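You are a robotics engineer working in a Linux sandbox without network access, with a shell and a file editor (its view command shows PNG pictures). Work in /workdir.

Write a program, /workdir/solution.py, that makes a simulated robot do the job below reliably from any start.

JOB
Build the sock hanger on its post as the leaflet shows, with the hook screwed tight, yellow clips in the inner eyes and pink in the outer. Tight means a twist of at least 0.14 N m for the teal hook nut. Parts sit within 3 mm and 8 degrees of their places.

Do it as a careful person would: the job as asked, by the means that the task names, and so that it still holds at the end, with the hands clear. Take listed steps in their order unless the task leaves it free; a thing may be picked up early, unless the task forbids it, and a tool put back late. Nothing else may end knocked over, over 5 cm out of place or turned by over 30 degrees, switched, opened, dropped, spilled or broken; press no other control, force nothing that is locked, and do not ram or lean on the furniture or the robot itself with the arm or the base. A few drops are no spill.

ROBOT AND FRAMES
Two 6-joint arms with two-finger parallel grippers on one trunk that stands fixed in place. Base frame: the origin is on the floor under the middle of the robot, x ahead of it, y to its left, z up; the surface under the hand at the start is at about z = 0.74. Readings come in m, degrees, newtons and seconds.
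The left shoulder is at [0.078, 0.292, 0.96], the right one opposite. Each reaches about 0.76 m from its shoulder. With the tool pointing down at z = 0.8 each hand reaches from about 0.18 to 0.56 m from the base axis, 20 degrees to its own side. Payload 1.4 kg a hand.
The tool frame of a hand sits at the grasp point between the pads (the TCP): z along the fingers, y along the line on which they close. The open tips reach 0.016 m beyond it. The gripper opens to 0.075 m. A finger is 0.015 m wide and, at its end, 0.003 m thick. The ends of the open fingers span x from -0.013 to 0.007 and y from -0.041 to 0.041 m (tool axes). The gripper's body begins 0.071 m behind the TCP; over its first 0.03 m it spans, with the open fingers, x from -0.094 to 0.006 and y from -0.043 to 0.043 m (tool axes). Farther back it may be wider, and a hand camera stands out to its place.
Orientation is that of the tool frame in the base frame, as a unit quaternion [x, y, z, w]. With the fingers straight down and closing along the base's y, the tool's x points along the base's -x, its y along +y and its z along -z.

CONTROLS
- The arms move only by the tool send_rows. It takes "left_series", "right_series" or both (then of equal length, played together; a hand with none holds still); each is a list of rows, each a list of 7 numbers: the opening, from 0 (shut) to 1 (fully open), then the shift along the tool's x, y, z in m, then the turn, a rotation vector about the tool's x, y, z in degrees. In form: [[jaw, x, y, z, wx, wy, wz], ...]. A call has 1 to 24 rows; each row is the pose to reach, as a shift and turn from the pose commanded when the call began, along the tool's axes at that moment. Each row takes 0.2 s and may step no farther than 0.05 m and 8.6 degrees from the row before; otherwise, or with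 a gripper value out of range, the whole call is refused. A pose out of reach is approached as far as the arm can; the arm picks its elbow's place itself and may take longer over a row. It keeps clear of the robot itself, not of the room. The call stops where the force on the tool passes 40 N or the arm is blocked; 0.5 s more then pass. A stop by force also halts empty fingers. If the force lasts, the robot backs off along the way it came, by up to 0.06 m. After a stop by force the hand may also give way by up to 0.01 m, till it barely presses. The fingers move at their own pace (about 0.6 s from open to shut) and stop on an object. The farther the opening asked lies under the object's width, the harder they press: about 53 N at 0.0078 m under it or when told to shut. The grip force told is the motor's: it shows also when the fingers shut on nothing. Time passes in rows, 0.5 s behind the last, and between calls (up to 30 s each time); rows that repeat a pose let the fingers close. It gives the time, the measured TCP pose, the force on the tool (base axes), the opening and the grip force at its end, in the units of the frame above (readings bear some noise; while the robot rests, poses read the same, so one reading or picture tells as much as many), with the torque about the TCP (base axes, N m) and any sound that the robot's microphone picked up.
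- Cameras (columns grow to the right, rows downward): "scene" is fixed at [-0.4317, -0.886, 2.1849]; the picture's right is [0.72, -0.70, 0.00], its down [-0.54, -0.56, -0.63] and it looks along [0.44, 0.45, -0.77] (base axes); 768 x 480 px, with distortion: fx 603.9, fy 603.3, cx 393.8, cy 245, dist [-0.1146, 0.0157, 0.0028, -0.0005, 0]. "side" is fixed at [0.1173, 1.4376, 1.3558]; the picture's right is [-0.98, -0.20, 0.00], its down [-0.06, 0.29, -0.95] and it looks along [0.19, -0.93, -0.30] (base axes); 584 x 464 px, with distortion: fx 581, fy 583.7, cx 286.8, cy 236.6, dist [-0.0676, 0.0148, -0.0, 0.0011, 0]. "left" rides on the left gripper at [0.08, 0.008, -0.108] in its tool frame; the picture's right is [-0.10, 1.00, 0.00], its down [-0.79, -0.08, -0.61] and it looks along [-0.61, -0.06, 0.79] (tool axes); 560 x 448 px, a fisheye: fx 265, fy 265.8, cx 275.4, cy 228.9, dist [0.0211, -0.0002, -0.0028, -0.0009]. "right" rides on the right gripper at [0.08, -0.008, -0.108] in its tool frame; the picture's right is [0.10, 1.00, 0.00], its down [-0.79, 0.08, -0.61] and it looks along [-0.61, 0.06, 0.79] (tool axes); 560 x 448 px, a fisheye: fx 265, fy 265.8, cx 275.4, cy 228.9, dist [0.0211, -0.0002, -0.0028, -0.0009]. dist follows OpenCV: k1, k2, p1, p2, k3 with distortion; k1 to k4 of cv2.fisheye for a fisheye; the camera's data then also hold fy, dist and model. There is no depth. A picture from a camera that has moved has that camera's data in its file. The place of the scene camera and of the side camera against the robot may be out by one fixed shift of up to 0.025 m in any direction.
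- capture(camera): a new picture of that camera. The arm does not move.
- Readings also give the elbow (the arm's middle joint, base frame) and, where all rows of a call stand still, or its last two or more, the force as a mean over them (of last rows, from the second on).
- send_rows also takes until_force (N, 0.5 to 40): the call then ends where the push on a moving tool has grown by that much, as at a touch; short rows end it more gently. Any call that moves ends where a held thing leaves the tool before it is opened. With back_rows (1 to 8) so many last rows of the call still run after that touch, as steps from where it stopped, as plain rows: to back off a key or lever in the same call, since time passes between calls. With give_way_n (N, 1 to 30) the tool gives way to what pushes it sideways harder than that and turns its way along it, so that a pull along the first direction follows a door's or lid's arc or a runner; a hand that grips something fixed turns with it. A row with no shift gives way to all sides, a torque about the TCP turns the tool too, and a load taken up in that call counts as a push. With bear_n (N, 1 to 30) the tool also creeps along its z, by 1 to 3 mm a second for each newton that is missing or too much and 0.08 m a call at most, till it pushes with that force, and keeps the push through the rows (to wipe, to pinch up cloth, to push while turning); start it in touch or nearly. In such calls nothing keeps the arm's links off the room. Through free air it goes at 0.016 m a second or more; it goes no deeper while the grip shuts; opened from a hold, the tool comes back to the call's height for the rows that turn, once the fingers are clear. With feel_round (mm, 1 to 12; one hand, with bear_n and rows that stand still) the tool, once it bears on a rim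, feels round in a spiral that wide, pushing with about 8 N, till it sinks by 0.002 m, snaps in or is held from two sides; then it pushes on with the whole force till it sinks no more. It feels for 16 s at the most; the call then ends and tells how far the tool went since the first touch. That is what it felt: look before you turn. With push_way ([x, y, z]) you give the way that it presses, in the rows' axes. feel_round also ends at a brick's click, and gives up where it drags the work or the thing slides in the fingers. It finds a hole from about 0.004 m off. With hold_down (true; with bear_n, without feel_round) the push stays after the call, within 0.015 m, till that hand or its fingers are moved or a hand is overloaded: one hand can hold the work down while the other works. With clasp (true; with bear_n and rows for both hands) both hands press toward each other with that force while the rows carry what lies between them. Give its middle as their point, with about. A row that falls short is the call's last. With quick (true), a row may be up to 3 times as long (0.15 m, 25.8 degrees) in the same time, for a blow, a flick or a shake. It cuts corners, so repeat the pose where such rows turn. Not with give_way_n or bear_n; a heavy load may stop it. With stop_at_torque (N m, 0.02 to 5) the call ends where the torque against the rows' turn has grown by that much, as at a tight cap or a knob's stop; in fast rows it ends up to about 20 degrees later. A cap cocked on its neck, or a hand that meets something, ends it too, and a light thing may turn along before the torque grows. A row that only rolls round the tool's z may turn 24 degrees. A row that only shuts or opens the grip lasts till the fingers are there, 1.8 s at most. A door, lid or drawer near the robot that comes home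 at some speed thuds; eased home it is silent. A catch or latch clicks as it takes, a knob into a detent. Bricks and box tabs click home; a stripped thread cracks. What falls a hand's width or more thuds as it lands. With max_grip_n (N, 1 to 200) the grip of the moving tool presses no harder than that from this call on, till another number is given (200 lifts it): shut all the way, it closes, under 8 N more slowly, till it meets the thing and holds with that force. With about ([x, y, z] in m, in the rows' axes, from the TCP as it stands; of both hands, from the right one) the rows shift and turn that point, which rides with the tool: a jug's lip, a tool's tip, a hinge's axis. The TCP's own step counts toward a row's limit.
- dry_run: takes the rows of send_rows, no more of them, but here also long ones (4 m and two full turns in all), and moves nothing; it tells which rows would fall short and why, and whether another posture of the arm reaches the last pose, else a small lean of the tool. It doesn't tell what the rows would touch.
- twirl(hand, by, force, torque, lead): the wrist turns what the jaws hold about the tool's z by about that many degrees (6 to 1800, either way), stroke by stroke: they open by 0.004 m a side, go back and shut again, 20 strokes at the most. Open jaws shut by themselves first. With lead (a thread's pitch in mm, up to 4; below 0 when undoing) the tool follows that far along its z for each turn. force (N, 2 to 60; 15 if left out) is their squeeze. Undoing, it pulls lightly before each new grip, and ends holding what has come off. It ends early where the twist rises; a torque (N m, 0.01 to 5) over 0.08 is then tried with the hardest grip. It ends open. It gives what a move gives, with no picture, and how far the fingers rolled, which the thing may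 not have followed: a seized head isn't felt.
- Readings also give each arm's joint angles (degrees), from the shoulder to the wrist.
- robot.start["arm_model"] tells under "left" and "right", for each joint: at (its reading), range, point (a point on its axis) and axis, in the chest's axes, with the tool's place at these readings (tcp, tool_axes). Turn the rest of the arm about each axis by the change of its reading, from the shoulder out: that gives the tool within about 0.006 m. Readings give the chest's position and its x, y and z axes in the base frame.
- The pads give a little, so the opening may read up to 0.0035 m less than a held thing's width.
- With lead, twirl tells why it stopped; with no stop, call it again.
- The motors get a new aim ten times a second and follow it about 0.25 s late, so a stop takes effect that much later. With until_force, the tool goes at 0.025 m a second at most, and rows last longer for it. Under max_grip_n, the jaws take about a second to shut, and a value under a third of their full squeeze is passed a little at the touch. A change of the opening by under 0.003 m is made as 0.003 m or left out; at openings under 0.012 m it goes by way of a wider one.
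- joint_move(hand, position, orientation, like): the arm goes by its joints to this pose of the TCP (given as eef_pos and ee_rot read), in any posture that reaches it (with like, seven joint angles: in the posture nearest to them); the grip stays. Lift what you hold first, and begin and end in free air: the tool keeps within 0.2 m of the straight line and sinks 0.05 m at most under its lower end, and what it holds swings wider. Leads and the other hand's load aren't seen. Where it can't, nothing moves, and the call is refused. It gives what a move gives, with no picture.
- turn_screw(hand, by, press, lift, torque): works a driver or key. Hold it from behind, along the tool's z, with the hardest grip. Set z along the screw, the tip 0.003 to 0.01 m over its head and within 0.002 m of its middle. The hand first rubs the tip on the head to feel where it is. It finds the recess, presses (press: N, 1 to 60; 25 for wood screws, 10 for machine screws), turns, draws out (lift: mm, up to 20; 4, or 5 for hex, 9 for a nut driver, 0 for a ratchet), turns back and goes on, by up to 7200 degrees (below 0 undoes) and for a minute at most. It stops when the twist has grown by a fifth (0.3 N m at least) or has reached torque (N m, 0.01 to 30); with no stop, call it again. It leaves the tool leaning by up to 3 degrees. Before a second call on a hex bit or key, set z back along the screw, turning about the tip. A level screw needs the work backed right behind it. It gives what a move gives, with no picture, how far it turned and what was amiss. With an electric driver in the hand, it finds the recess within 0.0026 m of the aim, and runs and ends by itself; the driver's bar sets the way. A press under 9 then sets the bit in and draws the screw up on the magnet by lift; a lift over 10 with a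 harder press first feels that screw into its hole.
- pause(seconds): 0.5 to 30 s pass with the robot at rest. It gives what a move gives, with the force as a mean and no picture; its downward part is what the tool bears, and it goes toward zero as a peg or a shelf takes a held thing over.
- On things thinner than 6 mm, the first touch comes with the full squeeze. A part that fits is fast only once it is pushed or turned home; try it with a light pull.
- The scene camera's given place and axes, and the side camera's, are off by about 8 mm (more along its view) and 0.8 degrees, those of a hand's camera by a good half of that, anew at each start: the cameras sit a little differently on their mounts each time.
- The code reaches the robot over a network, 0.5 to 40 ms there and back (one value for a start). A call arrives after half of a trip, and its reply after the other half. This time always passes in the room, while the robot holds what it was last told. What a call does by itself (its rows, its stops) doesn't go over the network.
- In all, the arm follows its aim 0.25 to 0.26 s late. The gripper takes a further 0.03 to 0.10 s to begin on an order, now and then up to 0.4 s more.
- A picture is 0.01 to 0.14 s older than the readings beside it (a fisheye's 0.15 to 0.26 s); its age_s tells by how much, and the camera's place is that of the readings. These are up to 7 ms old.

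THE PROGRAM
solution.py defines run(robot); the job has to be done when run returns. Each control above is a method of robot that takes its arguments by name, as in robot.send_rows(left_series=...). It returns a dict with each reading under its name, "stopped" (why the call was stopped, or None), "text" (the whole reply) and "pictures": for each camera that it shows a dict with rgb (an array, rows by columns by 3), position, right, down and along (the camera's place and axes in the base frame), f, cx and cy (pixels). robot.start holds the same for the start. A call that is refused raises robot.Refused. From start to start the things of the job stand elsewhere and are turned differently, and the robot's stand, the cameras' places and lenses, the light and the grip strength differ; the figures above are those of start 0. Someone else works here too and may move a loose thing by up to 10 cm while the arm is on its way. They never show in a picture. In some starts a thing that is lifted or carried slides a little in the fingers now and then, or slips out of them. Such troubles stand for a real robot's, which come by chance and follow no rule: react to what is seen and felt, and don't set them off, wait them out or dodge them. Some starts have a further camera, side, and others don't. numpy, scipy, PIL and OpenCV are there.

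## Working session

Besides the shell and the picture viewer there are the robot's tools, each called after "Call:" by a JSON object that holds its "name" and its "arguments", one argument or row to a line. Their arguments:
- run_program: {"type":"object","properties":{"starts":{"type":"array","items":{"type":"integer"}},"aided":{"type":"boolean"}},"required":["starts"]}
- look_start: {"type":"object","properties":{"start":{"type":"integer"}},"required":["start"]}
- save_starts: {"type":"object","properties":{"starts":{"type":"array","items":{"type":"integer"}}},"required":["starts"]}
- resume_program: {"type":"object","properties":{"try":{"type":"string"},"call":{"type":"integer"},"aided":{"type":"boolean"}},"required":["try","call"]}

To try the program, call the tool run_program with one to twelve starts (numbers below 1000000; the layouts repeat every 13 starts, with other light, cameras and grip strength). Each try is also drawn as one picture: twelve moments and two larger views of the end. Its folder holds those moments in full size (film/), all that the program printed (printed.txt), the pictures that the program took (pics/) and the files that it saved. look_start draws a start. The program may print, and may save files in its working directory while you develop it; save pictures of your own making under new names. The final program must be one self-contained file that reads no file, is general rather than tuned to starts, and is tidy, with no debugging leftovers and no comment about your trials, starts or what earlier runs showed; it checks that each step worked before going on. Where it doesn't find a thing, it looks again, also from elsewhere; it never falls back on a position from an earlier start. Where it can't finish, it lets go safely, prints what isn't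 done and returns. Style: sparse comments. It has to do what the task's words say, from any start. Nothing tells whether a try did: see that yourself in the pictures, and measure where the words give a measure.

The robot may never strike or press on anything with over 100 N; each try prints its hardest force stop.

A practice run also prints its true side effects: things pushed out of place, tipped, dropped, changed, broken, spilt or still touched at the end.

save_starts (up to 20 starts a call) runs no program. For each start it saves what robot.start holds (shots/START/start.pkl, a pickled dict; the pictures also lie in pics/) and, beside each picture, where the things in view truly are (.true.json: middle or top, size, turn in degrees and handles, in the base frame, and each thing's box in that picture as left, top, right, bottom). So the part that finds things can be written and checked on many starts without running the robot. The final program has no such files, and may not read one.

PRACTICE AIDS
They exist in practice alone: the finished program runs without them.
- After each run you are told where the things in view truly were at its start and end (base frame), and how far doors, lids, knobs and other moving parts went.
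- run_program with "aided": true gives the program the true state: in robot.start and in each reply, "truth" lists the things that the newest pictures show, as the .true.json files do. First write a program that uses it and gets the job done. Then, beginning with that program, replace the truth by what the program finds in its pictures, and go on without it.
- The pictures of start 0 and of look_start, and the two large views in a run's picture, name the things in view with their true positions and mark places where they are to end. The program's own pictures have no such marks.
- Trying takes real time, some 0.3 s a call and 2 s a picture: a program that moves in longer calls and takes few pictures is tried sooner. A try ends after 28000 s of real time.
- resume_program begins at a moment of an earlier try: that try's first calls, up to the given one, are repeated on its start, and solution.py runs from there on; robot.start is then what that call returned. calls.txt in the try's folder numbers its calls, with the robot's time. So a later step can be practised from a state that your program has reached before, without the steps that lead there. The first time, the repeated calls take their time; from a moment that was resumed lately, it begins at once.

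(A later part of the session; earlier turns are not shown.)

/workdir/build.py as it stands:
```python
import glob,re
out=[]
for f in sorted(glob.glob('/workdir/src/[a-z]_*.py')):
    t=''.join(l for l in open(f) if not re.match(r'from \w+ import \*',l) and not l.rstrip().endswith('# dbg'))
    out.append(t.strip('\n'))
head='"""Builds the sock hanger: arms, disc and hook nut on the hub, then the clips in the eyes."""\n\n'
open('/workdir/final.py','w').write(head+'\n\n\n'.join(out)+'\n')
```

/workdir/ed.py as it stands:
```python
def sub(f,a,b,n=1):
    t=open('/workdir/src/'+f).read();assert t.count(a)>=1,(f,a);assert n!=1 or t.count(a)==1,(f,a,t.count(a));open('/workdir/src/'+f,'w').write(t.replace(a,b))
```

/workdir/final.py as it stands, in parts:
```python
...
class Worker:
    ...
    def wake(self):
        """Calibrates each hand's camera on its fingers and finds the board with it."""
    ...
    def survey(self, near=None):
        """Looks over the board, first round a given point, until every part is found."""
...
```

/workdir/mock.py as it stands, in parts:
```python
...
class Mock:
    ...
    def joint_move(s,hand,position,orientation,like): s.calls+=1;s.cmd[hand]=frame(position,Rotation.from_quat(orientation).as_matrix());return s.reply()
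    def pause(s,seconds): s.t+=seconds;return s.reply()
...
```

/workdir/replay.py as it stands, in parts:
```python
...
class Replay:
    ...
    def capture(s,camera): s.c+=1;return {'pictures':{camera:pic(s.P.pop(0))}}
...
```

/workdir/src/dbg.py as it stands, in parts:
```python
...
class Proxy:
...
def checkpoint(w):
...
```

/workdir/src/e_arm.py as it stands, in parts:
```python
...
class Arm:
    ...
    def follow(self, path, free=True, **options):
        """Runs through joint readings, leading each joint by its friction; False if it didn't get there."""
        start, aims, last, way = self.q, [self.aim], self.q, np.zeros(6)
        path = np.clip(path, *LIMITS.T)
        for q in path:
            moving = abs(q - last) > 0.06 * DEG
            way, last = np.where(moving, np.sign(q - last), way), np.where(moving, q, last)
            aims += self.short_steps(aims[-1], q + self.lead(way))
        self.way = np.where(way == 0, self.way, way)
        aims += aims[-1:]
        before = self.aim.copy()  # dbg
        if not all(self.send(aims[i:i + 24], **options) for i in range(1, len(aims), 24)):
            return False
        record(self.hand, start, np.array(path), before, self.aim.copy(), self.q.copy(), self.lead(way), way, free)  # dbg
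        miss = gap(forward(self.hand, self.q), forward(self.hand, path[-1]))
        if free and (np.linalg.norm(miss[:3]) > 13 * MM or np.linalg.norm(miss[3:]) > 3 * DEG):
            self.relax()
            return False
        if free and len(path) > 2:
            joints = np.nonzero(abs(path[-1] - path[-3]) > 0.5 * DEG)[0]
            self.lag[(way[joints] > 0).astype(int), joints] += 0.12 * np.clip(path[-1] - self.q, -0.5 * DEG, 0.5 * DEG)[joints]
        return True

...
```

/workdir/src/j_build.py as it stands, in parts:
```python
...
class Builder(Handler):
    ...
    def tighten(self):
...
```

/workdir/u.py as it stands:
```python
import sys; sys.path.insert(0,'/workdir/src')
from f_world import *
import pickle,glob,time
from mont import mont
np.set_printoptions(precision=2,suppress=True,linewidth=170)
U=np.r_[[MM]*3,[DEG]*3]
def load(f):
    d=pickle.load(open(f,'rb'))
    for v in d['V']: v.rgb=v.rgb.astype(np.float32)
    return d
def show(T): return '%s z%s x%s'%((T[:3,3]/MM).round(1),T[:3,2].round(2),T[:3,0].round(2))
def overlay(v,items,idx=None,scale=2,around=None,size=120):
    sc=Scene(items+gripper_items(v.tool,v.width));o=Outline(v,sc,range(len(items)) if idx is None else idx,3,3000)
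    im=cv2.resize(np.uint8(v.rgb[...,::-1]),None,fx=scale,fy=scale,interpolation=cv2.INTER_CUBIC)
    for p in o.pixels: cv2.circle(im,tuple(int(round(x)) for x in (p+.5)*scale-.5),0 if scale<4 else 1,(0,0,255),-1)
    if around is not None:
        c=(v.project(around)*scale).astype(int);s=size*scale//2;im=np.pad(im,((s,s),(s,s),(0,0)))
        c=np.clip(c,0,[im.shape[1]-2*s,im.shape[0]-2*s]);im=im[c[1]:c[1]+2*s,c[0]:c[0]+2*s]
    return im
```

```bash
cd /workdir; python3 build.py; python3 -m pyflakes final.py 2>&1 | head; python3 - <<'E'
import ast,re,collections
src=open('/workdir/final.py').read()
t=ast.parse(src)
names=collections.Counter(re.findall(r'[A-Za-z_]\w*',src))
for n in ast.walk(t):
    if isinstance(n,(ast.FunctionDef,ast.ClassDef)) and names[n.name]<2: print('unused def',n.name)
    if isinstance(n,ast.Name) and isinstance(n.ctx,ast.Store) and names[n.id]<2: print('unused var',n.id,n.lineno)
    if isinstance(n,ast.Attribute) and isinstance(n.ctx,ast.Store) and names[n.attr]<2: print('unused attr',n.attr,n.lineno)
    if isinstance(n,(ast.Import,ast.ImportFrom)):
        for a in n.names:
            if names[(a.asname or a.name).split('.')[0]]<2: print('unused import',a.name)
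# per-function unused locals
for f in ast.walk(t):
    if isinstance(f,ast.FunctionDef):
        st={n.id for n in ast.walk(f) if isinstance(n,ast.Name) and isinstance(n.ctx,ast.Store)}|{a.arg for a in f.args.args}
        ld={n.id for n in ast.walk(f) if isinstance(n,ast.Name) and isinstance(n.ctx,ast.Load)}
        u=st-ld-{'_','self'}
        if u: print(f.name,u)
print(len(src.splitlines()),max(map(len,src.splitlines())))
E
grep -n "log(\|truth\|dbg\|open(" final.py | head; sed -n 1,30p final.py; grep -n "#" final.py
```

```text
python3.13: No module named pyflakes
unused def run
follow {'start'}
2320 146
494:    return (rgb - light) / (light + 25) + 0.05 * np.log(light + 25)
"""Builds the sock hanger: arms, disc and hook nut on the hub, then the clips in the eyes."""

import contextlib
import itertools
import math
from collections import namedtuple

import cv2
import numpy as np
from scipy.linalg import block_diag
from scipy.ndimage import minimum_filter1d
from scipy.spatial import ConvexHull
from scipy.spatial.transform import Rotation

MM = 0.001
DEG = math.pi / 180
EX, EY, EZ = np.eye(3)
HANDS = ("left", "right")


# ---------------------------------------------------------------- frames

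def unit(v):
    return v / np.maximum(np.linalg.norm(v, axis=-1, keepdims=True), 1e-12)


def rot(vector):
    return Rotation.from_rotvec(vector).as_matrix()


21:# ---------------------------------------------------------------- frames
108:# ---------------------------------------------------------------- kinematics
189:# ---------------------------------------------------------------- solids
350:# ---------------------------------------------------------------- the kit, in mm from the floor under the hub
416:# Cross-sections of a finger: z, x of its front edge, y of its pad at that edge and at the back, y of its outer face.
485:# ---------------------------------------------------------------- pictures
752:# ---------------------------------------------------------------- one arm
958:# ---------------------------------------------------------------- where things are
1215:# ---------------------------------------------------------------- planning
1687:# ---------------------------------------------------------------- seeing and moving
1827:# ---------------------------------------------------------------- taking and putting
2049:# ---------------------------------------------------------------- the job
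```

```bash
cd /workdir; python3 - <<'E'
from ed import sub
sub('e_arm.py','''        start, aims, last, way = self.q, [self.aim], self.q, np.zeros(6)
''','''        aims, last, way = [self.aim], self.q, np.zeros(6)
''')
sub('e_arm.py','''        before = self.aim.copy()  # dbg
''','''        start, before = self.q, self.aim.copy()  # dbg
''')
E
python3 build.py; cp final.py solution.py; cp -r src /tmp/src_034; OMP_NUM_THREADS=1 timeout 570 python3 mock.py 7 /workdir/final.py 2>&1 | tail -8
```

```text
MOCK hit -1.6 right [ 88. 101. 849.] pink clip
MOCK hit -2.1 right [ 91.  98. 849.] pink clip
MOCK hit -2.2 right [ 96.  93. 848.] pink clip
MOCK hit -2.0 right [ 99.  90. 849.] pink clip
MOCK hit -1.6 right [ 98.  90. 849.] pink clip
MOCK hit -2.1 right [ 97.  92. 848.] pink clip
The sock hanger is built.
mock: sim 717 s, 535 calls, real 261 s
```

Call:
{"name": "run_program", "arguments": {
  "starts": [2002,2003,2004,2005],
  "aided": false
}}

```text
start 2002: the program ran to its end; ended at 1310 s after 895 calls; force stops 0; side effects: none; picture: runs/034_start2002/film.png
truly, at the start (base frame, m): teal hanger arm middle [0.35, 0.21, 0.764], turned 0.0 degrees; yellow sock clip middle [0.33, -0.365, 0.794], turned -90.0 degrees; pink sock clip middle [0.33, -0.419, 0.794], turned -90.0 degrees; teal hanger arm middle [0.35, 0.153, 0.764], turned 0.0 degrees; yellow sock clip middle [0.33, -0.473, 0.794], turned -90.0 degrees; pink sock clip middle [0.33, -0.527, 0.794], turned -90.0 degrees; teal hanger arm middle [0.35, 0.096, 0.764], turned 0.0 degrees; yellow sock clip middle [0.44, -0.419, 0.794], turned -90.0 degrees; pink sock clip middle [0.44, -0.365, 0.794], turned -90.0 degrees; teal hanger arm middle [0.35, 0.039, 0.764], turned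 0.0 degrees; yellow sock clip middle [0.44, -0.527, 0.794], turned -90.0 degrees; pink sock clip middle [0.44, -0.473, 0.794], turned -90.0 degrees; white clamp disc middle [0.49, 0.075, 0.761], turned -90.0 degrees; teal hook nut middle [0.466, 0.224, 0.759], turned 94.0 degrees; hanger hub middle [0.425, -0.16, 0.82], turned -90.0 degrees; brown work board middle [0.405, -0.16, 0.778], turned -90.0 degrees
truly, at the end (base frame, m): teal hanger arm middle [0.369, -0.216, 0.822], turned -135.0 degrees; yellow sock clip middle [0.373, -0.107, 0.804], turned 78.0 degrees; pink sock clip middle [0.522, -0.066, 0.804], turned -80.0 degrees; teal hanger arm middle [0.481, -0.218, 0.822], turned -45.0 degrees; yellow sock clip middle [0.477, -0.215, 0.804], turned 95.0 degrees; pink sock clip middle [0.519, -0.257, 0.804], turned 16.0 degrees; teal hanger arm middle [0.483, -0.104, 0.822], turned 45.0 degrees; yellow sock clip middle [0.479, -0.108, 0.804], turned 137.0 degrees; pink sock clip middle [0.33, -0.255, 0.804], turned 59.0 degrees; teal hanger arm middle [0.37, -0.104, 0.822], turned 134.0 degrees; yellow sock clip middle [0.372, -0.213, 0.804], turned 110.0 degrees; pink sock clip middle [0.331, -0.064, 0.804], turned -19.0 degrees; white clamp disc middle [0.425, -0.16, 0.831], turned -161.0 degrees; teal hook nut middle [0.425, -0.16, 0.875], turned 131.0 degrees; yellow duster middle [0.42, -0.907, 0.979], its own corners [[0.413, -0.806, 0.892], [0.407, -1.0, 0.898], [0.438, -0.996, 0.898], [0.422, -0.807, 0.905]], 8% lying open; hanger hub middle [0.425, -0.16, 0.82], turned -90.0 degrees
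truly, parts that move: teal gift box lid flap turns from 90 (shut) to 0 (open) degrees: 0 at the start, 0 to 0 on the way, 0 at the end
Trying again: the hanger arm did not go in.
Trying again: the hand was held up.
Trying again: the yellow clip did not go in.
The sock hanger is built.

start 2003: the program ran to its end; ended at 1455 s after 935 calls; force stops 0; side effects: none; picture: runs/034_start2003/film.png
truly, at the start (base frame, m): teal hanger arm middle [0.45, 0.11, 0.764], turned 0.0 degrees; yellow sock clip middle [0.414, -0.428, 0.794], turned 141.0 degrees; pink sock clip middle [0.43, -0.519, 0.794], turned -90.0 degrees; teal hanger arm middle [0.45, 0.053, 0.764], turned 0.0 degrees; yellow sock clip middle [0.43, -0.573, 0.794], turned -90.0 degrees; pink sock clip middle [0.43, -0.627, 0.794], turned -90.0 degrees; teal hanger arm middle [0.45, -0.004, 0.764], turned 0.0 degrees; yellow sock clip middle [0.54, -0.519, 0.794], turned -90.0 degrees; pink sock clip middle [0.54, -0.465, 0.794], turned -90.0 degrees; teal hanger arm middle [0.45, -0.061, 0.764], turned 0.0 degrees; yellow sock clip middle [0.566, -0.63, 0.757], turned -117.0 degrees; pink sock clip middle [0.54, -0.573, 0.794], turned -90.0 degrees; white clamp disc middle [0.59, -0.025, 0.761], turned -90.0 degrees; teal hook nut middle [0.388, 0.184, 0.753], turned -152.0 degrees; hanger hub middle [0.525, -0.26, 0.82], turned -90.0 degrees; brown work board middle [0.505, -0.26, 0.778], turned -90.0 degrees
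truly, at the end (base frame, m): teal hanger arm middle [0.449, -0.319, 0.822], turned -137.0 degrees; yellow sock clip middle [0.453, -0.316, 0.804], turned -40.0 degrees; pink sock clip middle [0.416, -0.167, 0.804], turned 18.0 degrees; teal hanger arm middle [0.566, -0.211, 0.822], turned 43.0 degrees; yellow sock clip middle [0.457, -0.21, 0.804], turned 163.0 degrees; pink sock clip middle [0.409, -0.356, 0.804], turned 139.0 degrees; teal hanger arm middle [0.562, -0.323, 0.822], turned -47.0 degrees; yellow sock clip middle [0.559, -0.32, 0.804], turned -135.0 degrees; pink sock clip middle [0.599, -0.364, 0.804], turned -155.0 degrees; teal hanger arm middle [0.454, -0.206, 0.822], turned 133.0 degrees; yellow sock clip middle [0.563, -0.214, 0.804], turned -146.0 degrees; pink sock clip middle [0.607, -0.173, 0.804], turned -8.0 degrees; white clamp disc middle [0.508, -0.265, 0.831], turned -116.0 degrees; teal hook nut middle [0.508, -0.265, 0.875], turned 172.0 degrees; hanger hub middle [0.508, -0.265, 0.82], turned -92.0 degrees; brown work board middle [0.488, -0.264, 0.778], turned -92.0 degrees
Trying again: the yellow clip is not where it was.
Trying again: the hook nut is not where it was.
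The sock hanger is built.

start 2004: the program ran to its end; ended at 1847 s after 1186 calls; force stops 0; side effects: none; picture: runs/034_start2004/film.png
truly, at the start (base frame, m): teal hanger arm middle [0.45, 0.16, 0.764], turned 0.0 degrees; yellow sock clip middle [0.438, -0.308, 0.757], turned 117.0 degrees; pink sock clip middle [0.43, -0.469, 0.794], turned -90.0 degrees; teal hanger arm middle [0.45, 0.103, 0.764], turned 0.0 degrees; yellow sock clip middle [0.407, -0.511, 0.757], turned 28.0 degrees; pink sock clip middle [0.43, -0.577, 0.794], turned -90.0 degrees; teal hanger arm middle [0.45, 0.046, 0.764], turned 0.0 degrees; yellow sock clip middle [0.54, -0.469, 0.794], turned -90.0 degrees; pink sock clip middle [0.584, -0.417, 0.757], turned -55.0 degrees; teal hanger arm middle [0.45, -0.011, 0.764], turned 0.0 degrees; yellow sock clip middle [0.514, -0.576, 0.757], turned 134.0 degrees; pink sock clip middle [0.54, -0.523, 0.794], turned -90.0 degrees; white clamp disc middle [0.59, 0.025, 0.761], turned -90.0 degrees; teal hook nut middle [0.628, 0.137, 0.762], turned -60.0 degrees; hanger hub middle [0.525, -0.21, 0.82], turned -90.0 degrees; brown work board middle [0.505, -0.21, 0.778], turned -90.0 degrees
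truly, at the end (base frame, m): teal hanger arm middle [0.469, -0.153, 0.822], turned 135.0 degrees; yellow sock clip middle [0.471, -0.262, 0.804], turned 154.0 degrees; pink sock clip middle [0.43, -0.114, 0.804], turned -64.0 degrees; teal hanger arm middle [0.467, -0.266, 0.822], turned -136.0 degrees; yellow sock clip middle [0.473, -0.157, 0.804], turned 71.0 degrees; pink sock clip middle [0.428, -0.304, 0.804], turned 84.0 degrees; teal hanger arm middle [0.581, -0.267, 0.822], turned -45.0 degrees; yellow sock clip middle [0.577, -0.264, 0.804], turned -91.0 degrees; pink sock clip middle [0.621, -0.116, 0.804], turned -40.0 degrees; teal hanger arm middle [0.581, -0.154, 0.822], turned 45.0 degrees; yellow sock clip middle [0.578, -0.158, 0.804], turned -137.0 degrees; pink sock clip middle [0.619, -0.306, 0.804], turned -115.0 degrees; white clamp disc middle [0.524, -0.211, 0.831], turned -120.0 degrees; teal hook nut middle [0.524, -0.21, 0.875], turned 161.0 degrees
Trying again: the yellow clip is not where it was.
Trying again: the hook nut is not where it was.
Trying again: the hand was held up.
Trying again: the hand was stopped: None.
Trying again: the pink clip did not go in.
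The sock hanger is built.

start 2005: the program ran to its end; ended at 1034 s after 629 calls; force stops 0; side effects: none; picture: runs/034_start2005/film.png
truly, at the start (base frame, m): teal hanger arm middle [0.45, 0.21, 0.764], turned 0.0 degrees; yellow sock clip middle [0.451, -0.363, 0.757], turned 149.0 degrees; pink sock clip middle [0.43, -0.419, 0.794], turned -90.0 degrees; teal hanger arm middle [0.45, 0.153, 0.764], turned 0.0 degrees; yellow sock clip middle [0.43, -0.473, 0.794], turned -90.0 degrees; pink sock clip middle [0.456, -0.523, 0.757], turned 167.0 degrees; teal hanger arm middle [0.45, 0.096, 0.764], turned 0.0 degrees; yellow sock clip middle [0.54, -0.419, 0.794], turned -90.0 degrees; pink sock clip middle [0.565, -0.342, 0.757], turned -15.0 degrees; teal hanger arm middle [0.45, 0.039, 0.764], turned 0.0 degrees; yellow sock clip middle [0.54, -0.527, 0.794], turned -90.0 degrees; pink sock clip middle [0.54, -0.473, 0.794], turned -90.0 degrees; white clamp disc middle [0.59, 0.075, 0.761], turned -90.0 degrees; teal hook nut middle [0.628, 0.169, 0.759], turned -55.0 degrees; brown work board middle [0.505, -0.16, 0.778], turned -90.0 degrees; hanger hub middle [0.525, -0.16, 0.82], turned -90.0 degrees
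truly, at the end (base frame, m): teal hanger arm middle [0.465, -0.103, 0.822], turned 135.0 degrees; yellow sock clip middle [0.426, -0.365, 0.794], turned 87.0 degrees; pink sock clip middle [0.424, -0.418, 0.794], turned -90.0 degrees; teal hanger arm middle [0.464, -0.216, 0.822], turned -135.0 degrees; yellow sock clip middle [0.423, -0.472, 0.794], turned -90.0 degrees; pink sock clip middle [0.424, -0.527, 0.794], turned 19.0 degrees; teal hanger arm middle [0.577, -0.104, 0.822], turned 45.0 degrees; yellow sock clip middle [0.534, -0.419, 0.794], turned -90.0 degrees; pink sock clip middle [0.536, -0.365, 0.794], turned 64.0 degrees; teal hanger arm middle [0.577, -0.217, 0.822], turned -45.0 degrees; yellow sock clip middle [0.533, -0.527, 0.794], turned -90.0 degrees; pink sock clip middle [0.533, -0.473, 0.794], turned -90.0 degrees; white clamp disc middle [0.521, -0.16, 0.831], turned -118.0 degrees; teal hook nut middle [0.521, -0.16, 0.88], turned -18.0 degrees
Trying again: the yellow clip is askew in the fingers.
Trying again: the hand was held up.
Trying again: the hand was stopped: None.
Trying again: the hand was stopped: None.
Trying again: the hand was stopped: None.
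Trying again: the hand was stopped: None.
Stopped: the hook nut could not be screwed tight.
Not done: 4 yellow clip(s) not in place; 4 pink clip(s) not in place; hook not tight.
```

```bash
cd /workdir; ls runs/034_start2005; tail -42 runs/034_start2005/calls.txt | cut -c1-260; cat replay.py | head -40
```

```text
calls.txt
film
film.png
pics
printed.txt
solution.py
588 959.8 s send_rows
589 959.8 s capture
590 961.2 s send_rows
591 962.9 s send_rows
592 968.2 s send_rows
593 969.0 s send_rows
594 969.8 s joint_move
595 971.3 s send_rows
596 972.1 s joint_move
597 974.7 s send_rows
598 976.0 s send_rows
599 977.2 s send_rows
600 977.2 s capture
601 979.5 s send_rows
602 979.5 s capture
603 981.6 s send_rows
604 981.6 s capture
605 983.3 s send_rows
606 987.5 s send_rows
607 987.5 s capture
608 988.9 s send_rows
609 993.3 s send_rows
610 994.0 s joint_move
611 995.6 s send_rows
612 996.4 s joint_move
613 998.4 s send_rows
614 999.4 s send_rows
615 999.4 s capture
616 1005.0 s send_rows
617 1005.0 s capture
618 1010.6 s send_rows
619 1011.5 s joint_move
620 1016.8 s send_rows
621 1017.6 s send_rows
622 1017.6 s capture
623 1023.2 s send_rows
624 1023.9 s send_rows
625 1023.9 s capture
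626 1026.8 s send_rows
627 1026.9 s capture
628 1030.4 s send_rows
629 1034.4 s send_rows
"""Robot stand-in that plays back a run's replies and pictures (needs shots/START)."""
from u import *
import json,re,os
def pic(f):
    p=json.load(open(f[:-4]+'.json'));p['rgb']=cv2.imread(f)[...,::-1].copy();return p
class Replay:
    class Refused(Exception): pass
    def __init__(s,R):
        n=R.split('start')[-1];s.start=pickle.load(open('/workdir/shots/%s/start.pkl'%n,'rb'));s.R={};s.c=0
        for b in open(R+'/replies.txt').read().split('--- ')[1:]:
            d={'stopped':None,'text':b}
            for l in b.split('\n')[1:]:
                k,_,v=l.strip().partition(': ')
                try: d[k]=json.loads(v)
                except: pass
            s.R[int(b.split()[0])]=d
        s.P=[f for f in sorted(glob.glob(R+'/pics/*.png')) if not f.split('/')[-1].startswith('000')]
    def capture(s,camera): s.c+=1;return {'pictures':{camera:pic(s.P.pop(0))}}
    def send_rows(s,**k): s.c+=1;return s.R[s.c]
    joint_move=send_rows
```

View /workdir/runs/034_start2005/film.png

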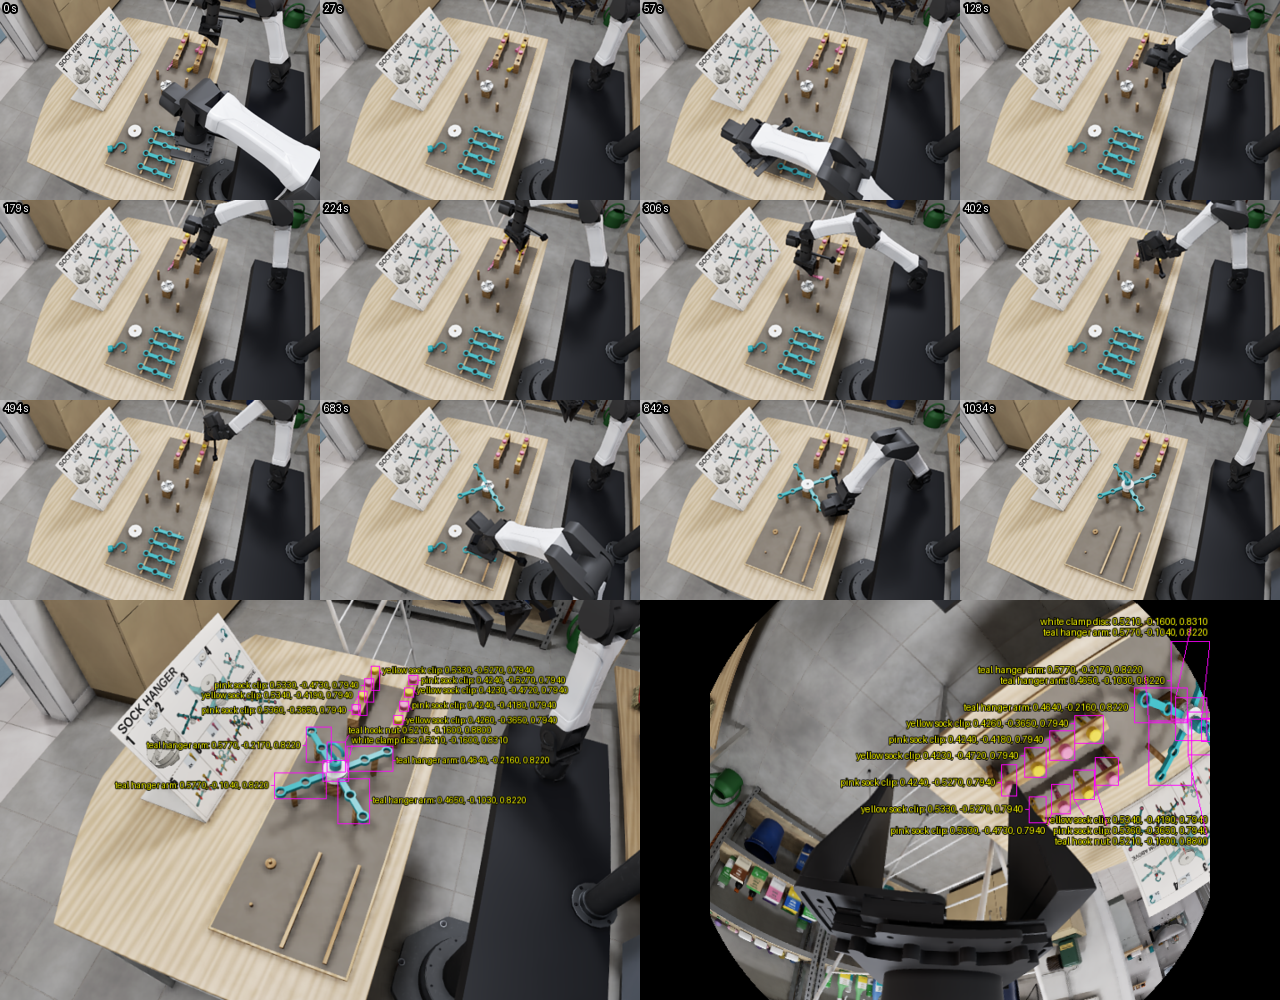

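```bash
cd /workdir; sed -n 560,588p runs/034_start2005/calls.txt | tr '\n' ';'; cat > solution.py <<'E'
import sys; sys.path.insert(0,'/workdir/src')
import j_build,traceback
from j_build import *
j_build.print=lambda *a: log('PRINT',*a) if not a[0].startswith('Trying') else None
STATE.update(limit=2600,most=3)
def run(robot):
    log(robot.start['text'])
    try:
        b=Builder(Proxy(robot)); b.wake(); b.survey(); checkpoint(b); b.tighten()
    except Enough: log('ENOUGH')
    except Exception: log(traceback.format_exc())
E
sed -n 105,186p final.py
```

```text
560 909.2 s send_rows;561 909.2 s capture;562 910.9 s send_rows;563 915.4 s send_rows;564 916.8 s send_rows;565 916.8 s capture;566 918.1 s send_rows;567 919.8 s send_rows;568 924.8 s send_rows;569 925.5 s joint_move;570 927.1 s send_rows;571 927.9 s joint_move;572 930.0 s send_rows;573 931.4 s send_rows;574 932.4 s send_rows;575 932.4 s capture;576 934.0 s send_rows;577 939.4 s send_rows;578 940.4 s send_rows;579 940.4 s capture;580 942.2 s send_rows;581 947.5 s send_rows;582 949.1 s send_rows;583 950.4 s send_rows;584 950.5 s capture;585 952.1 s send_rows;586 957.5 s send_rows;587 958.4 s send_rows;588 959.8 s send_rows;    return (angle + math.pi) % (2 * math.pi) - math.pi


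# ---------------------------------------------------------------- kinematics

SHOULDER = {"left": np.array([0.06, 0.3, 0.96]), "right": np.array([0.06, -0.3, 0.96])}
AXES = np.array([EZ, EY, EY, EY, EX, EZ])
LINKS = np.array([[0.02, 0, 0], [0, 0, 0.264], [-0.06, 0, 0.245], [0, 0, 0.074], [0, 0, 0],
                  [0.044, 0, 0.1663]])
LIMITS = np.radians([[-110, 110], [-60, 115], [21, 170], [-87, 87], [-85, 85], [-117, 117]])
TRUE_LIMITS = np.radians([[-120, 120], [-80, 118], [0, 175], [-91, 91], [-88, 88], [-119, 119]])


def chain(hand, q):
    """Frames at the six joints and at the TCP."""
    q = np.asarray(q)
    frames = [frame(SHOULDER[hand] + np.zeros(q.shape[:-1] + (3,)))]
    for i in range(6):
        frames.append(frames[-1] @ spin(AXES[i], q[..., i]) @ frame(LINKS[i]))
    return frames


def forward(hand, q):
    return chain(hand, q)[-1]


def jacobian(hand, q):
    frames = chain(hand, q)
    axes = np.array([F[:3, :3] @ axis for F, axis in zip(frames, AXES)])
    levers = frames[-1][:3, 3] - np.array([F[:3, 3] for F in frames[:6]])
    return np.hstack([np.cross(axes, levers), axes]).T


def inverse(hand, T):
    """Joint angles for TCP poses; out of reach, the elbow comes out more than straight."""
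    R = T[..., :3, :3]
    wrist = T[..., :3, 3] - R @ LINKS[5] - SHOULDER[hand]
    swing = np.arctan2(wrist[..., 1], wrist[..., 0])
    R = spin(EZ, -swing)[..., :3, :3] @ R
    pitch = np.arctan2(R[..., 0, 2], R[..., 2, 2]) % (2 * math.pi)
    out = np.hypot(wrist[..., 0], wrist[..., 1]) - LINKS[0, 0] - LINKS[3, 2] * np.sin(pitch)
    up = wrist[..., 2] - LINKS[3, 2] * np.cos(pitch)
    upper, fore = np.linalg.norm(LINKS[1:3], axis=1)
    cosine = (out ** 2 + up ** 2 - upper ** 2 - fore ** 2) / (2 * upper * fore)
    bend, beyond = np.arccos(np.clip(cosine, -1, 1)), np.arccosh(np.maximum(cosine, 1))
    lift = np.arctan2(out, up) - np.arctan2(fore * np.sin(bend), upper + fore * np.cos(bend))
    elbow = bend + math.atan2(-LINKS[2, 0], LINKS[2, 2])
    return np.stack([swing, lift, elbow - beyond, pitch - lift - elbow, -np.arcsin(np.clip(R[..., 1, 2], -1, 1)),
                     np.arctan2(R[..., 1, 0], R[..., 1, 1])], axis=-1)


def slack(q, limits=LIMITS):
    """Angle left to the nearest joint limit."""
    return np.minimum(q - limits[:, 0], limits[:, 1] - q).min(axis=-1)


def trunk_room(tools):
    """Room between the hand and the robot's own stand and shoulders."""
    spheres = np.array([(-34, 25, -48, 36), (-34, -25, -48, 36), (94, 0, -123, 5), (8, 39, 8, 2), (8, -39, 8, 2)]) * MM
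    x, y, z = np.moveaxis(apply(tools, spheres[:, :3]), -1, 0)
    stand = np.linalg.norm(np.maximum([x - 0.164, abs(y) - 0.435, z - 0.865], 0), axis=0)
    shoulder = np.linalg.norm([x - 0.06, abs(y) - 0.3, np.maximum(z - 0.975, 0)], axis=0) - 0.063
    return (np.minimum(stand, shoulder) - spheres[:, 3]).min(-1)


def weight_torques(hand, q):
    frames = chain(hand, q)
    origins = [F[:3, 3] for F in frames]
    masses = [(1, 1.3, (origins[1] + origins[2]) / 2), (2, 1.0, (origins[2] + origins[3]) / 2),
              (3, 0.45, origins[4]), (5, 0.9, apply(frames[6], [-0.044, 0, -0.1]))]
    moments = [sum(mass * (centre - origins[j]) for link, mass, centre in masses if link >= j) for j in range(6)]
    return np.array([frames[j][:3, :3] @ AXES[j] @ skew(9.81 * EZ) @ moments[j] for j in range(6)])


def read_joints(reply, hand):
    """Joint angles, sharpened by the finer reading of the TCP."""
    q = np.radians(np.delete(reply[hand + "_joint angles"], 2)) - [0, 0, 0, 0, math.pi / 2, 0]
    if hand == "left":
        q *= [-1, 1, 1, 1, -1, -1]
    J = jacobian(hand, q)[:3]
    miss = reply[hand + "_eef_pos"] - forward(hand, q)[:3, 3]
    return q + J.T @ np.linalg.solve(J @ J.T + 0.1 ** 2 * np.eye(3), miss)
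```

Call:
{"name": "resume_program", "arguments": {
  "try": "034_start2005",
  "call": 593,
  "aided": true
}}

```text
start 2005: the program ran to its end; ended at 969 s after 0 calls; force stops 0; side effects: none; picture: runs/035_start2005/film.png
truly, at the start (base frame, m): teal hanger arm middle [0.45, 0.21, 0.764], turned 0.0 degrees; yellow sock clip middle [0.451, -0.363, 0.757], turned 149.0 degrees; pink sock clip middle [0.43, -0.419, 0.794], turned -90.0 degrees; teal hanger arm middle [0.45, 0.153, 0.764], turned 0.0 degrees; yellow sock clip middle [0.43, -0.473, 0.794], turned -90.0 degrees; pink sock clip middle [0.456, -0.523, 0.757], turned 167.0 degrees; teal hanger arm middle [0.45, 0.096, 0.764], turned 0.0 degrees; yellow sock clip middle [0.54, -0.419, 0.794], turned -90.0 degrees; pink sock clip middle [0.565, -0.342, 0.757], turned -15.0 degrees; teal hanger arm middle [0.45, 0.039, 0.764], turned 0.0 degrees; yellow sock clip middle [0.54, -0.527, 0.794], turned -90.0 degrees; pink sock clip middle [0.54, -0.473, 0.794], turned -90.0 degrees; white clamp disc middle [0.59, 0.075, 0.761], turned -90.0 degrees; teal hook nut middle [0.628, 0.169, 0.759], turned -55.0 degrees; brown work board middle [0.505, -0.16, 0.778], turned -90.0 degrees; hanger hub middle [0.525, -0.16, 0.82], turned -90.0 degrees
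truly, at the end (base frame, m): teal hanger arm middle [0.465, -0.103, 0.822], turned 135.0 degrees; yellow sock clip middle [0.426, -0.365, 0.794], turned 87.0 degrees; pink sock clip middle [0.424, -0.418, 0.794], turned -90.0 degrees; teal hanger arm middle [0.464, -0.216, 0.822], turned -135.0 degrees; yellow sock clip middle [0.423, -0.472, 0.794], turned -90.0 degrees; pink sock clip middle [0.424, -0.527, 0.794], turned 19.0 degrees; teal hanger arm middle [0.578, -0.104, 0.822], turned 45.0 degrees; yellow sock clip middle [0.534, -0.419, 0.794], turned -90.0 degrees; pink sock clip middle [0.536, -0.365, 0.794], turned 64.0 degrees; teal hanger arm middle [0.577, -0.217, 0.822], turned -45.0 degrees; yellow sock clip middle [0.533, -0.527, 0.794], turned -90.0 degrees; pink sock clip middle [0.533, -0.473, 0.794], turned -90.0 degrees; white clamp disc middle [0.521, -0.161, 0.831], turned -119.0 degrees; teal hook nut middle [0.521, -0.16, 0.881], turned 104.0 degrees; hanger hub middle [0.521, -0.16, 0.82], turned -91.0 degrees; brown work board middle [0.501, -0.16, 0.778], turned -90.0 degrees
```

```bash
cd /workdir; cat runs/035_start2005/log.txt | cut -c1-250 | head -60
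```

```text
1826  t: 969.0
left_eef_pos: [0.2396, 0.5175, 1.0279]
left_ee_rot: [-0.423, 0.903, 0.037, 0.072]
left_contact_force: [-0.4, 0.7, 0.0]
left_mean force: [-0.05, 0.41, -0.03]
left_torque: [0.0, 0.01, -0.03]
left_width: 0.0421
left_grip_force: 0.1
left_joint angles: [-50.3, 4.2, 0.0, 88.4, 78.1, 90.3, -0.1]
left_elbow: [0.085, 0.3299, 1.223]
right_eef_pos: [0.5353, -0.1499, 0.9522]
right_ee_rot: [0.766, -0.615, -0.09, -0.164]
right_contact_force: [-2.4, 0.1, -1.3]
right_mean force: [-1.83, 0.09, -1.3]
right_torque: [0.03, -0.29, -0.02]
right_width: 0.0637
right_grip_force: 0.0
right_joint angles: [16.0, 47.5, 0.0, 43.4, 79.4, 70.8, -84.9]
right_elbow: [0.266, -0.2409, 1.138]
right joints allow a turn about the tool's z of: [10.0, -30.0]
chest position: [0.0, -0.0002, 0.9602]
chest axes: [[1.0, 0.0, 0.0], [0.0, 1.0, 0.0], [0.0, 0.0, 1.0]]
1826 c0 t969 Traceback (most recent call last):
  File "solution.py", line 9, in run
    b=Builder(Proxy(robot)); b.wake(); b.survey(); checkpoint(b); b.tighten()
  File "/workdir/src/j_build.py", line 22, in __init__
    super().__init__(robot)
    ~~~~~~~~~~~~~~~~^^^^^^^
  File "/workdir/src/h_job.py", line 23, in __init__
    self.arms = [Arm(robot, hand) for hand in HANDS]
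                 ~~~^^^^^^^^^^^^^
  File "/workdir/src/e_arm.py", line 93, in __init__
    self.view = View(robot.start["pictures"][hand])
                     ~~~~~~~~~~~~~~~~~~~~~~~^^^^^^
KeyError: 'left'
```

View /workdir/runs/035_start2005/film.png

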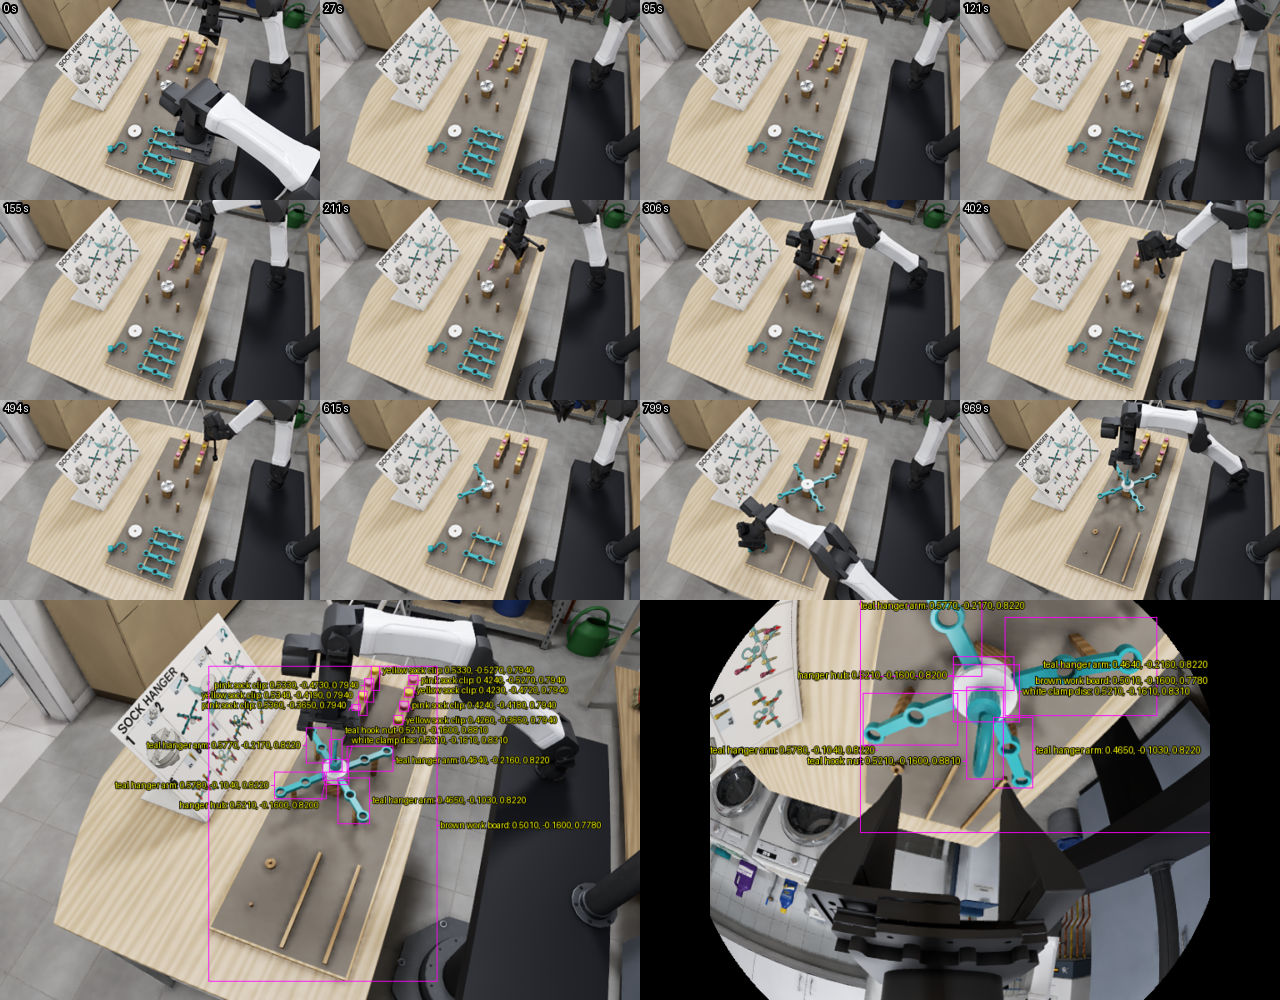

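```bash
cd /workdir; cat > solution.py <<'E'
import sys; sys.path.insert(0,'/workdir/src')
import j_build,traceback
from j_build import *
j_build.print=lambda *a: log('PRINT',*a) if not a[0].startswith('Trying') else None
STATE.update(limit=2600,most=3)
def run(robot):
    try:
        P=Proxy(robot)
        P.joint_move(hand='right',position=list(robot.start['right_eef_pos']),orientation=list(robot.start['right_ee_rot']))
        r=P.pause(seconds=0.5)
        P.start={**robot.start,**r,'pictures':{h:P.capture(camera=h)['pictures'][h] for h in HANDS}}
        b=Builder(P); b.wake(); b.survey(); checkpoint(b); b.tighten()
    except Enough: log('ENOUGH')
    except Exception: log(traceback.format_exc())
E
cat t72.py
```

```text
"""t72.py RUN c0 c1: joint misses of the moves"""
from u import *
from j_build import *
R=glob.glob('runs/'+sys.argv[1])[0];f=open(R+'/moves.pkl','rb')
while 1:
    try: c,hand,start,path,before,aim,q,lead,way,free=pickle.load(f)
    except EOFError: break
    if int(sys.argv[2])<=c<=int(sys.argv[3]):
        print(c,hand[0],len(path),'goal',(path[-1]/DEG).round(),'miss',((q-path[-1])/DEG).round(1),(gap(forward(hand,q),forward(hand,path[-1]))/U).round(1)[:3])
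```

Call:
{"name": "resume_program", "arguments": {
  "try": "034_start2005",
  "call": 593,
  "aided": true
}}

```text
start 2005: the program ran to its end; ended at 1198 s after 110 calls; force stops 0; side effects: none; picture: runs/036_start2005/film.png
truly, at the start (base frame, m): teal hanger arm middle [0.45, 0.21, 0.764], turned 0.0 degrees; yellow sock clip middle [0.451, -0.363, 0.757], turned 149.0 degrees; pink sock clip middle [0.43, -0.419, 0.794], turned -90.0 degrees; teal hanger arm middle [0.45, 0.153, 0.764], turned 0.0 degrees; yellow sock clip middle [0.43, -0.473, 0.794], turned -90.0 degrees; pink sock clip middle [0.456, -0.523, 0.757], turned 167.0 degrees; teal hanger arm middle [0.45, 0.096, 0.764], turned 0.0 degrees; yellow sock clip middle [0.54, -0.419, 0.794], turned -90.0 degrees; pink sock clip middle [0.565, -0.342, 0.757], turned -15.0 degrees; teal hanger arm middle [0.45, 0.039, 0.764], turned 0.0 degrees; yellow sock clip middle [0.54, -0.527, 0.794], turned -90.0 degrees; pink sock clip middle [0.54, -0.473, 0.794], turned -90.0 degrees; white clamp disc middle [0.59, 0.075, 0.761], turned -90.0 degrees; teal hook nut middle [0.628, 0.169, 0.759], turned -55.0 degrees; brown work board middle [0.505, -0.16, 0.778], turned -90.0 degrees; hanger hub middle [0.525, -0.16, 0.82], turned -90.0 degrees
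truly, at the end (base frame, m): teal hanger arm middle [0.465, -0.103, 0.822], turned 135.0 degrees; yellow sock clip middle [0.426, -0.365, 0.794], turned 87.0 degrees; pink sock clip middle [0.424, -0.418, 0.794], turned -90.0 degrees; teal hanger arm middle [0.464, -0.216, 0.822], turned -135.0 degrees; yellow sock clip middle [0.423, -0.472, 0.794], turned -90.0 degrees; pink sock clip middle [0.424, -0.527, 0.794], turned 19.0 degrees; teal hanger arm middle [0.578, -0.104, 0.822], turned 45.0 degrees; yellow sock clip middle [0.534, -0.419, 0.794], turned -90.0 degrees; pink sock clip middle [0.536, -0.365, 0.794], turned 64.0 degrees; teal hanger arm middle [0.577, -0.217, 0.822], turned -45.0 degrees; yellow sock clip middle [0.533, -0.527, 0.794], turned -90.0 degrees; pink sock clip middle [0.533, -0.473, 0.794], turned -90.0 degrees; white clamp disc middle [0.521, -0.16, 0.831], turned -118.0 degrees; teal hook nut middle [0.521, -0.16, 0.881], turned 107.0 degrees; hanger hub middle [0.521, -0.16, 0.82], turned -90.0 degrees; brown work board middle [0.501, -0.16, 0.778], turned -90.0 degrees
```

```bash
cd /workdir; grep -E "MISHAP|screw|STOPPED|ENOUGH|Trace|twist" runs/036_start2005/log.txt | cut -c1-200; python3 t72.py '036_*' 0 200 | awk '{print}' | tail -50
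```

```text
 211 c44 t1069 MISHAP the hook nut is not where it was
 355 c66 t1116 screw right 13.392497753751096 20.0
 362 c69 t1120 MISHAP the hand was stopped: None
 422 c86 t1154 screw right 13.392497753751096 20.0
 431 c89 t1159 MISHAP the hand was stopped: None
 483 c105 t1188 screw right 13.392497753751096 20.0
 497 c109 t1197 MISHAP the hand was stopped: None
 500 c110 t1198 ENOUGH
5 r 4 goal [ 17.  44.  42.  84. -19. -84.] miss [-0.2  0.1  0.2 -4.4 -0.   0.1] [17.6  3.1  1.7]
7 l 3 goal [50.  5. 88. 78.  0.  0.] miss [ 0.   0.2 -0.2  0.  -0.1 -0.5] [0.5 0.7 0.1]
8 r 17 goal [ 0. 11. 94. 70.  0.  0.] miss [ 0.1  0.2 -0.2  0.3 -0.  -0.1] [-0.4  0.5 -0.2]
15 r 9 goal [-50.   5.  88.  78.   0.   0.] miss [-0.1 -0.1 -0.2  0.3 -0.1 -1. ] [-1.2 -0.3  1.3]
16 l 16 goal [-34.  27.  73.  76.  -3. -34.] miss [-0.1  0.6 -1.   0.5  0.2 -0.4] [ 1.1 -2.   0.7]
23 l 17 goal [50.  5. 88. 78.  0.  0.] miss [-0.1  0.1 -0.4  0.8 -0.4 -0.5] [-1.6 -1.   1.3]
24 r 11 goal [-26.  29.  89.  48.  10.  82.] miss [-0.2 -0.1  0.7 -0.1 -0.1 -0.3] [-3.9  0.4 -3.2]
26 r 18 goal [-29.  47.  62.  63. -12. -35.] miss [ 0.2  0.1 -0.3  0.1  0.2  0.1] [1.2 0.2 0.7]
28 r 7 goal [ -6.  40.  76.  57.   3. -10.] miss [ 0.   0.7 -0.6  0.4 -0.2 -0. ] [ 0.5  0.9 -2.5]
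30 r 17 goal [-12.  37.  78.  64.   6.  94.] miss [ 0.   0.3  0.2 -0.   0.1 -0.2] [-1.5  0.2 -2.8]
32 r 11 goal [-50.   5.  88.  78.   0.   0.] miss [-0.1  0.  -0.1  0.1  0.1 -0.3] [-0.9 -0.6  0.3]
33 l 18 goal [-24.  49.  59.  73.  -3. -74.] miss [-0.1  0.8 -2.   0.8  0.1 -0.5] [ 3.7 -2.7  2.3]
35 l 15 goal [-24.  32.  87.  46.   8.  15.] miss [ 0.2  0.8 -0.9  0.8  0.1 -0.4] [ 0.6  0.9 -1.7]
37 l 16 goal [ -8.  49.  60.  58.   1. -70.] miss [ 0.1  0.4 -1.1  1.   0.1  0.1] [0.4 1.  1.8]
39 l 17 goal [-5. 53. 51. 64. 18. 41.] miss [ 0.1  0.1 -0.6  0.6  0.1 -0.2] [-0.1  0.4  1.8]
41 l 17 goal [50.  5. 88. 78.  0.  0.] miss [-0.4 -0.4  0.2  0.4 -0.2 -0.6] [-0.5 -3.4  1.2]
43 r 18 goal [ 25.  48.  58.  64.  10. -37.] miss [-0.  -0.4  0.5 -0.4 -0.   0.1] [-0.  -0.2  1. ]
45 r 9 goal [ 20.  28.  83.  49. -10. -86.] miss [-0.1  0.1  0.2 -0.1  0.1  0. ] [-0.  -0.9 -1.7]
49 r 29 goal [  7.  23.  96.  38.  -9. 101.] miss [ 0.1 -0.   0.2 -0.1  0.1  0.2] [-0.8  0.1 -1.1]
52 r 27 goal [ 30.  37.  74.  53.  12. -57.] miss [-2.  -0.8  1.   6.3  5.2  2.2] [-16.3 -41.8   4.6]
54 r 7 goal [ 26.  48.  56.  63.   8. -26.] miss [-0.3 -1.3 -0.   6.6  2.1  1.2] [-21.  -18.9  11.3]
56 r 18 goal [  7.  40.  75.  51. -11.  69.] miss [ 0.3  0.3  0.1 -0.1  0.3  0.2] [-1.   1.5 -3.1]
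58 r 19 goal [ 14.  37.  80.  42. -20. -46.] miss [0.1 0.3 0.1 0.2 0.1 0. ] [-2.   0.1 -2.9]
60 r 22 goal [ 28.  42.  63.  69.  24. 100.] miss [ 0.   0.2 -0.3  0.4 -0.   0.2] [-0.5 -0.2 -0.5]
62 r 5 goal [20. 35. 75. 55. 17. 76.] miss [-0.   0.7 -0.7  0.7 -0.1  0.1] [-0.1  0.  -2.1]
64 r 3 goal [20. 35. 69. 61. 17. 76.] miss [ 0.1 -0.2  0.7 -0.4  0.1 -0.1] [-1.1 -0.2 -2. ]
65 r 21 goal [ 12.  40.  67.  60. -23. -66.] miss [ 0.1  0.2 -0.2 -0.7  0.   0. ] [3.5 1.5 0.1]
68 r 6 goal [ 16.  48.  43.  84. -19. -89.] miss [-0.1  0.1  0.2 -5.3 -0.2 -0.1] [20.9  5.7  0.4]
70 r 4 goal [ 14.  52.  31.  87. -19. -91.] miss [  0.1   0.2   0.3 -12.3  -0.    0.2] [48.1 13.  11.5]
73 r 28 goal [ 22.  37.  63.  71.  21. 101.] miss [ 0.1  0.4 -0.1 -0.3 -0.1  0.1] [ 1.3  1.3 -2.2]
77 r 28 goal [ 22.  18.  89.  47.  -6. -83.] miss [-0.1 -0.1  0.4 -0.2 -0.   0.4] [-0.8 -1.  -1.6]
78 r 3 goal [ 22.  19.  94.  41.  -6. -83.] miss [ 0.1  0.1 -0.2  0.3  0.1  0.1] [-0.4  0.5 -0.2]
81 r 25 goal [16. 39. 58. 71. 11. 77.] miss [-0.1 -0.3  0.5 -0.2 -0.  -0. ] [-1.  -0.8 -0.3]
82 r 4 goal [16. 38. 70. 59. 11. 77.] miss [ 0.2  0.4  0.   0.2 -0.1 -0. ] [-1.6  1.2 -3.2]
84 r 4 goal [16. 39. 58. 71. 11. 77.] miss [-0.  -0.5  0.1 -0.2  0.   0. ] [0.5 0.1 3.7]
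85 r 21 goal [ 15.  45.  57.  66. -16. -56.] miss [ 0.1 -0.2 -0.3 -0.7 -0.   0.1] [4.  1.9 3.4]
88 r 7 goal [ 16.  49.  41.  85. -19. -89.] miss [ 0.1  0.1 -0.1 -6.5  0.2  0.1] [26.8  7.6  3.1]
90 r 4 goal [ 14.  53.  26.  87. -19. -90.] miss [ -0.   -0.5  -1.1 -14.7  -0.1  -0.1] [58.4 15.1 33.1]
93 r 29 goal [ 14.  36.  65.  69.   7. 100.] miss [-0.1  0.1  0.3 -0.5  0.1 -0.1] [ 1.  -0.9 -2.1]
96 r 3 goal [ 14.  37.  59.  74.   7. 100.] miss [ 0.1  0.   0.4 -0.3 -0.1 -0. ] [-0.3  0.9 -1.9]
98 r 27 goal [ 16.  20.  89.  45. -13. -74.] miss [ 0.   0.2 -0.  -0.1 -0.1 -0.1] [ 0.4  0.5 -0.9]
100 r 5 goal [ 25.  40.  66.  61.   2. -63.] miss [-0.2 -0.5  0.7 -0.5 -0.4 -0. ] [-0.2 -0.6  0.8]
102 r 3 goal [ 25.  39.  61.  67.   2. -63.] miss [-0.1  0.2 -0.2  0.1 -0.1 -0.1] [ 0.4 -0.4 -1.1]
103 r 20 goal [20. 44. 54. 71. 17. 65.] miss [ 0.   0.1 -0.1  0.3  0.1 -0.2] [-0.9 -0.4 -0.2]
104 r 3 goal [20. 43. 60. 65. 17. 65.] miss [ 0.1  0.6 -0.7  0.7 -0.1  0. ] [-0.7  1.  -2. ]
107 r 4 goal [20. 45. 46. 75. 17. 65.] miss [ 0.1  0.  -0.1  0.1  0.  -0.1] [-0.1  0.4  0.2]
108 r 23 goal [ 16.  49.  42.  85. -19. -89.] miss [ 0.1  0.2 -0.3 -6.4  0.2 -0. ] [27.   7.8  3.5]
```

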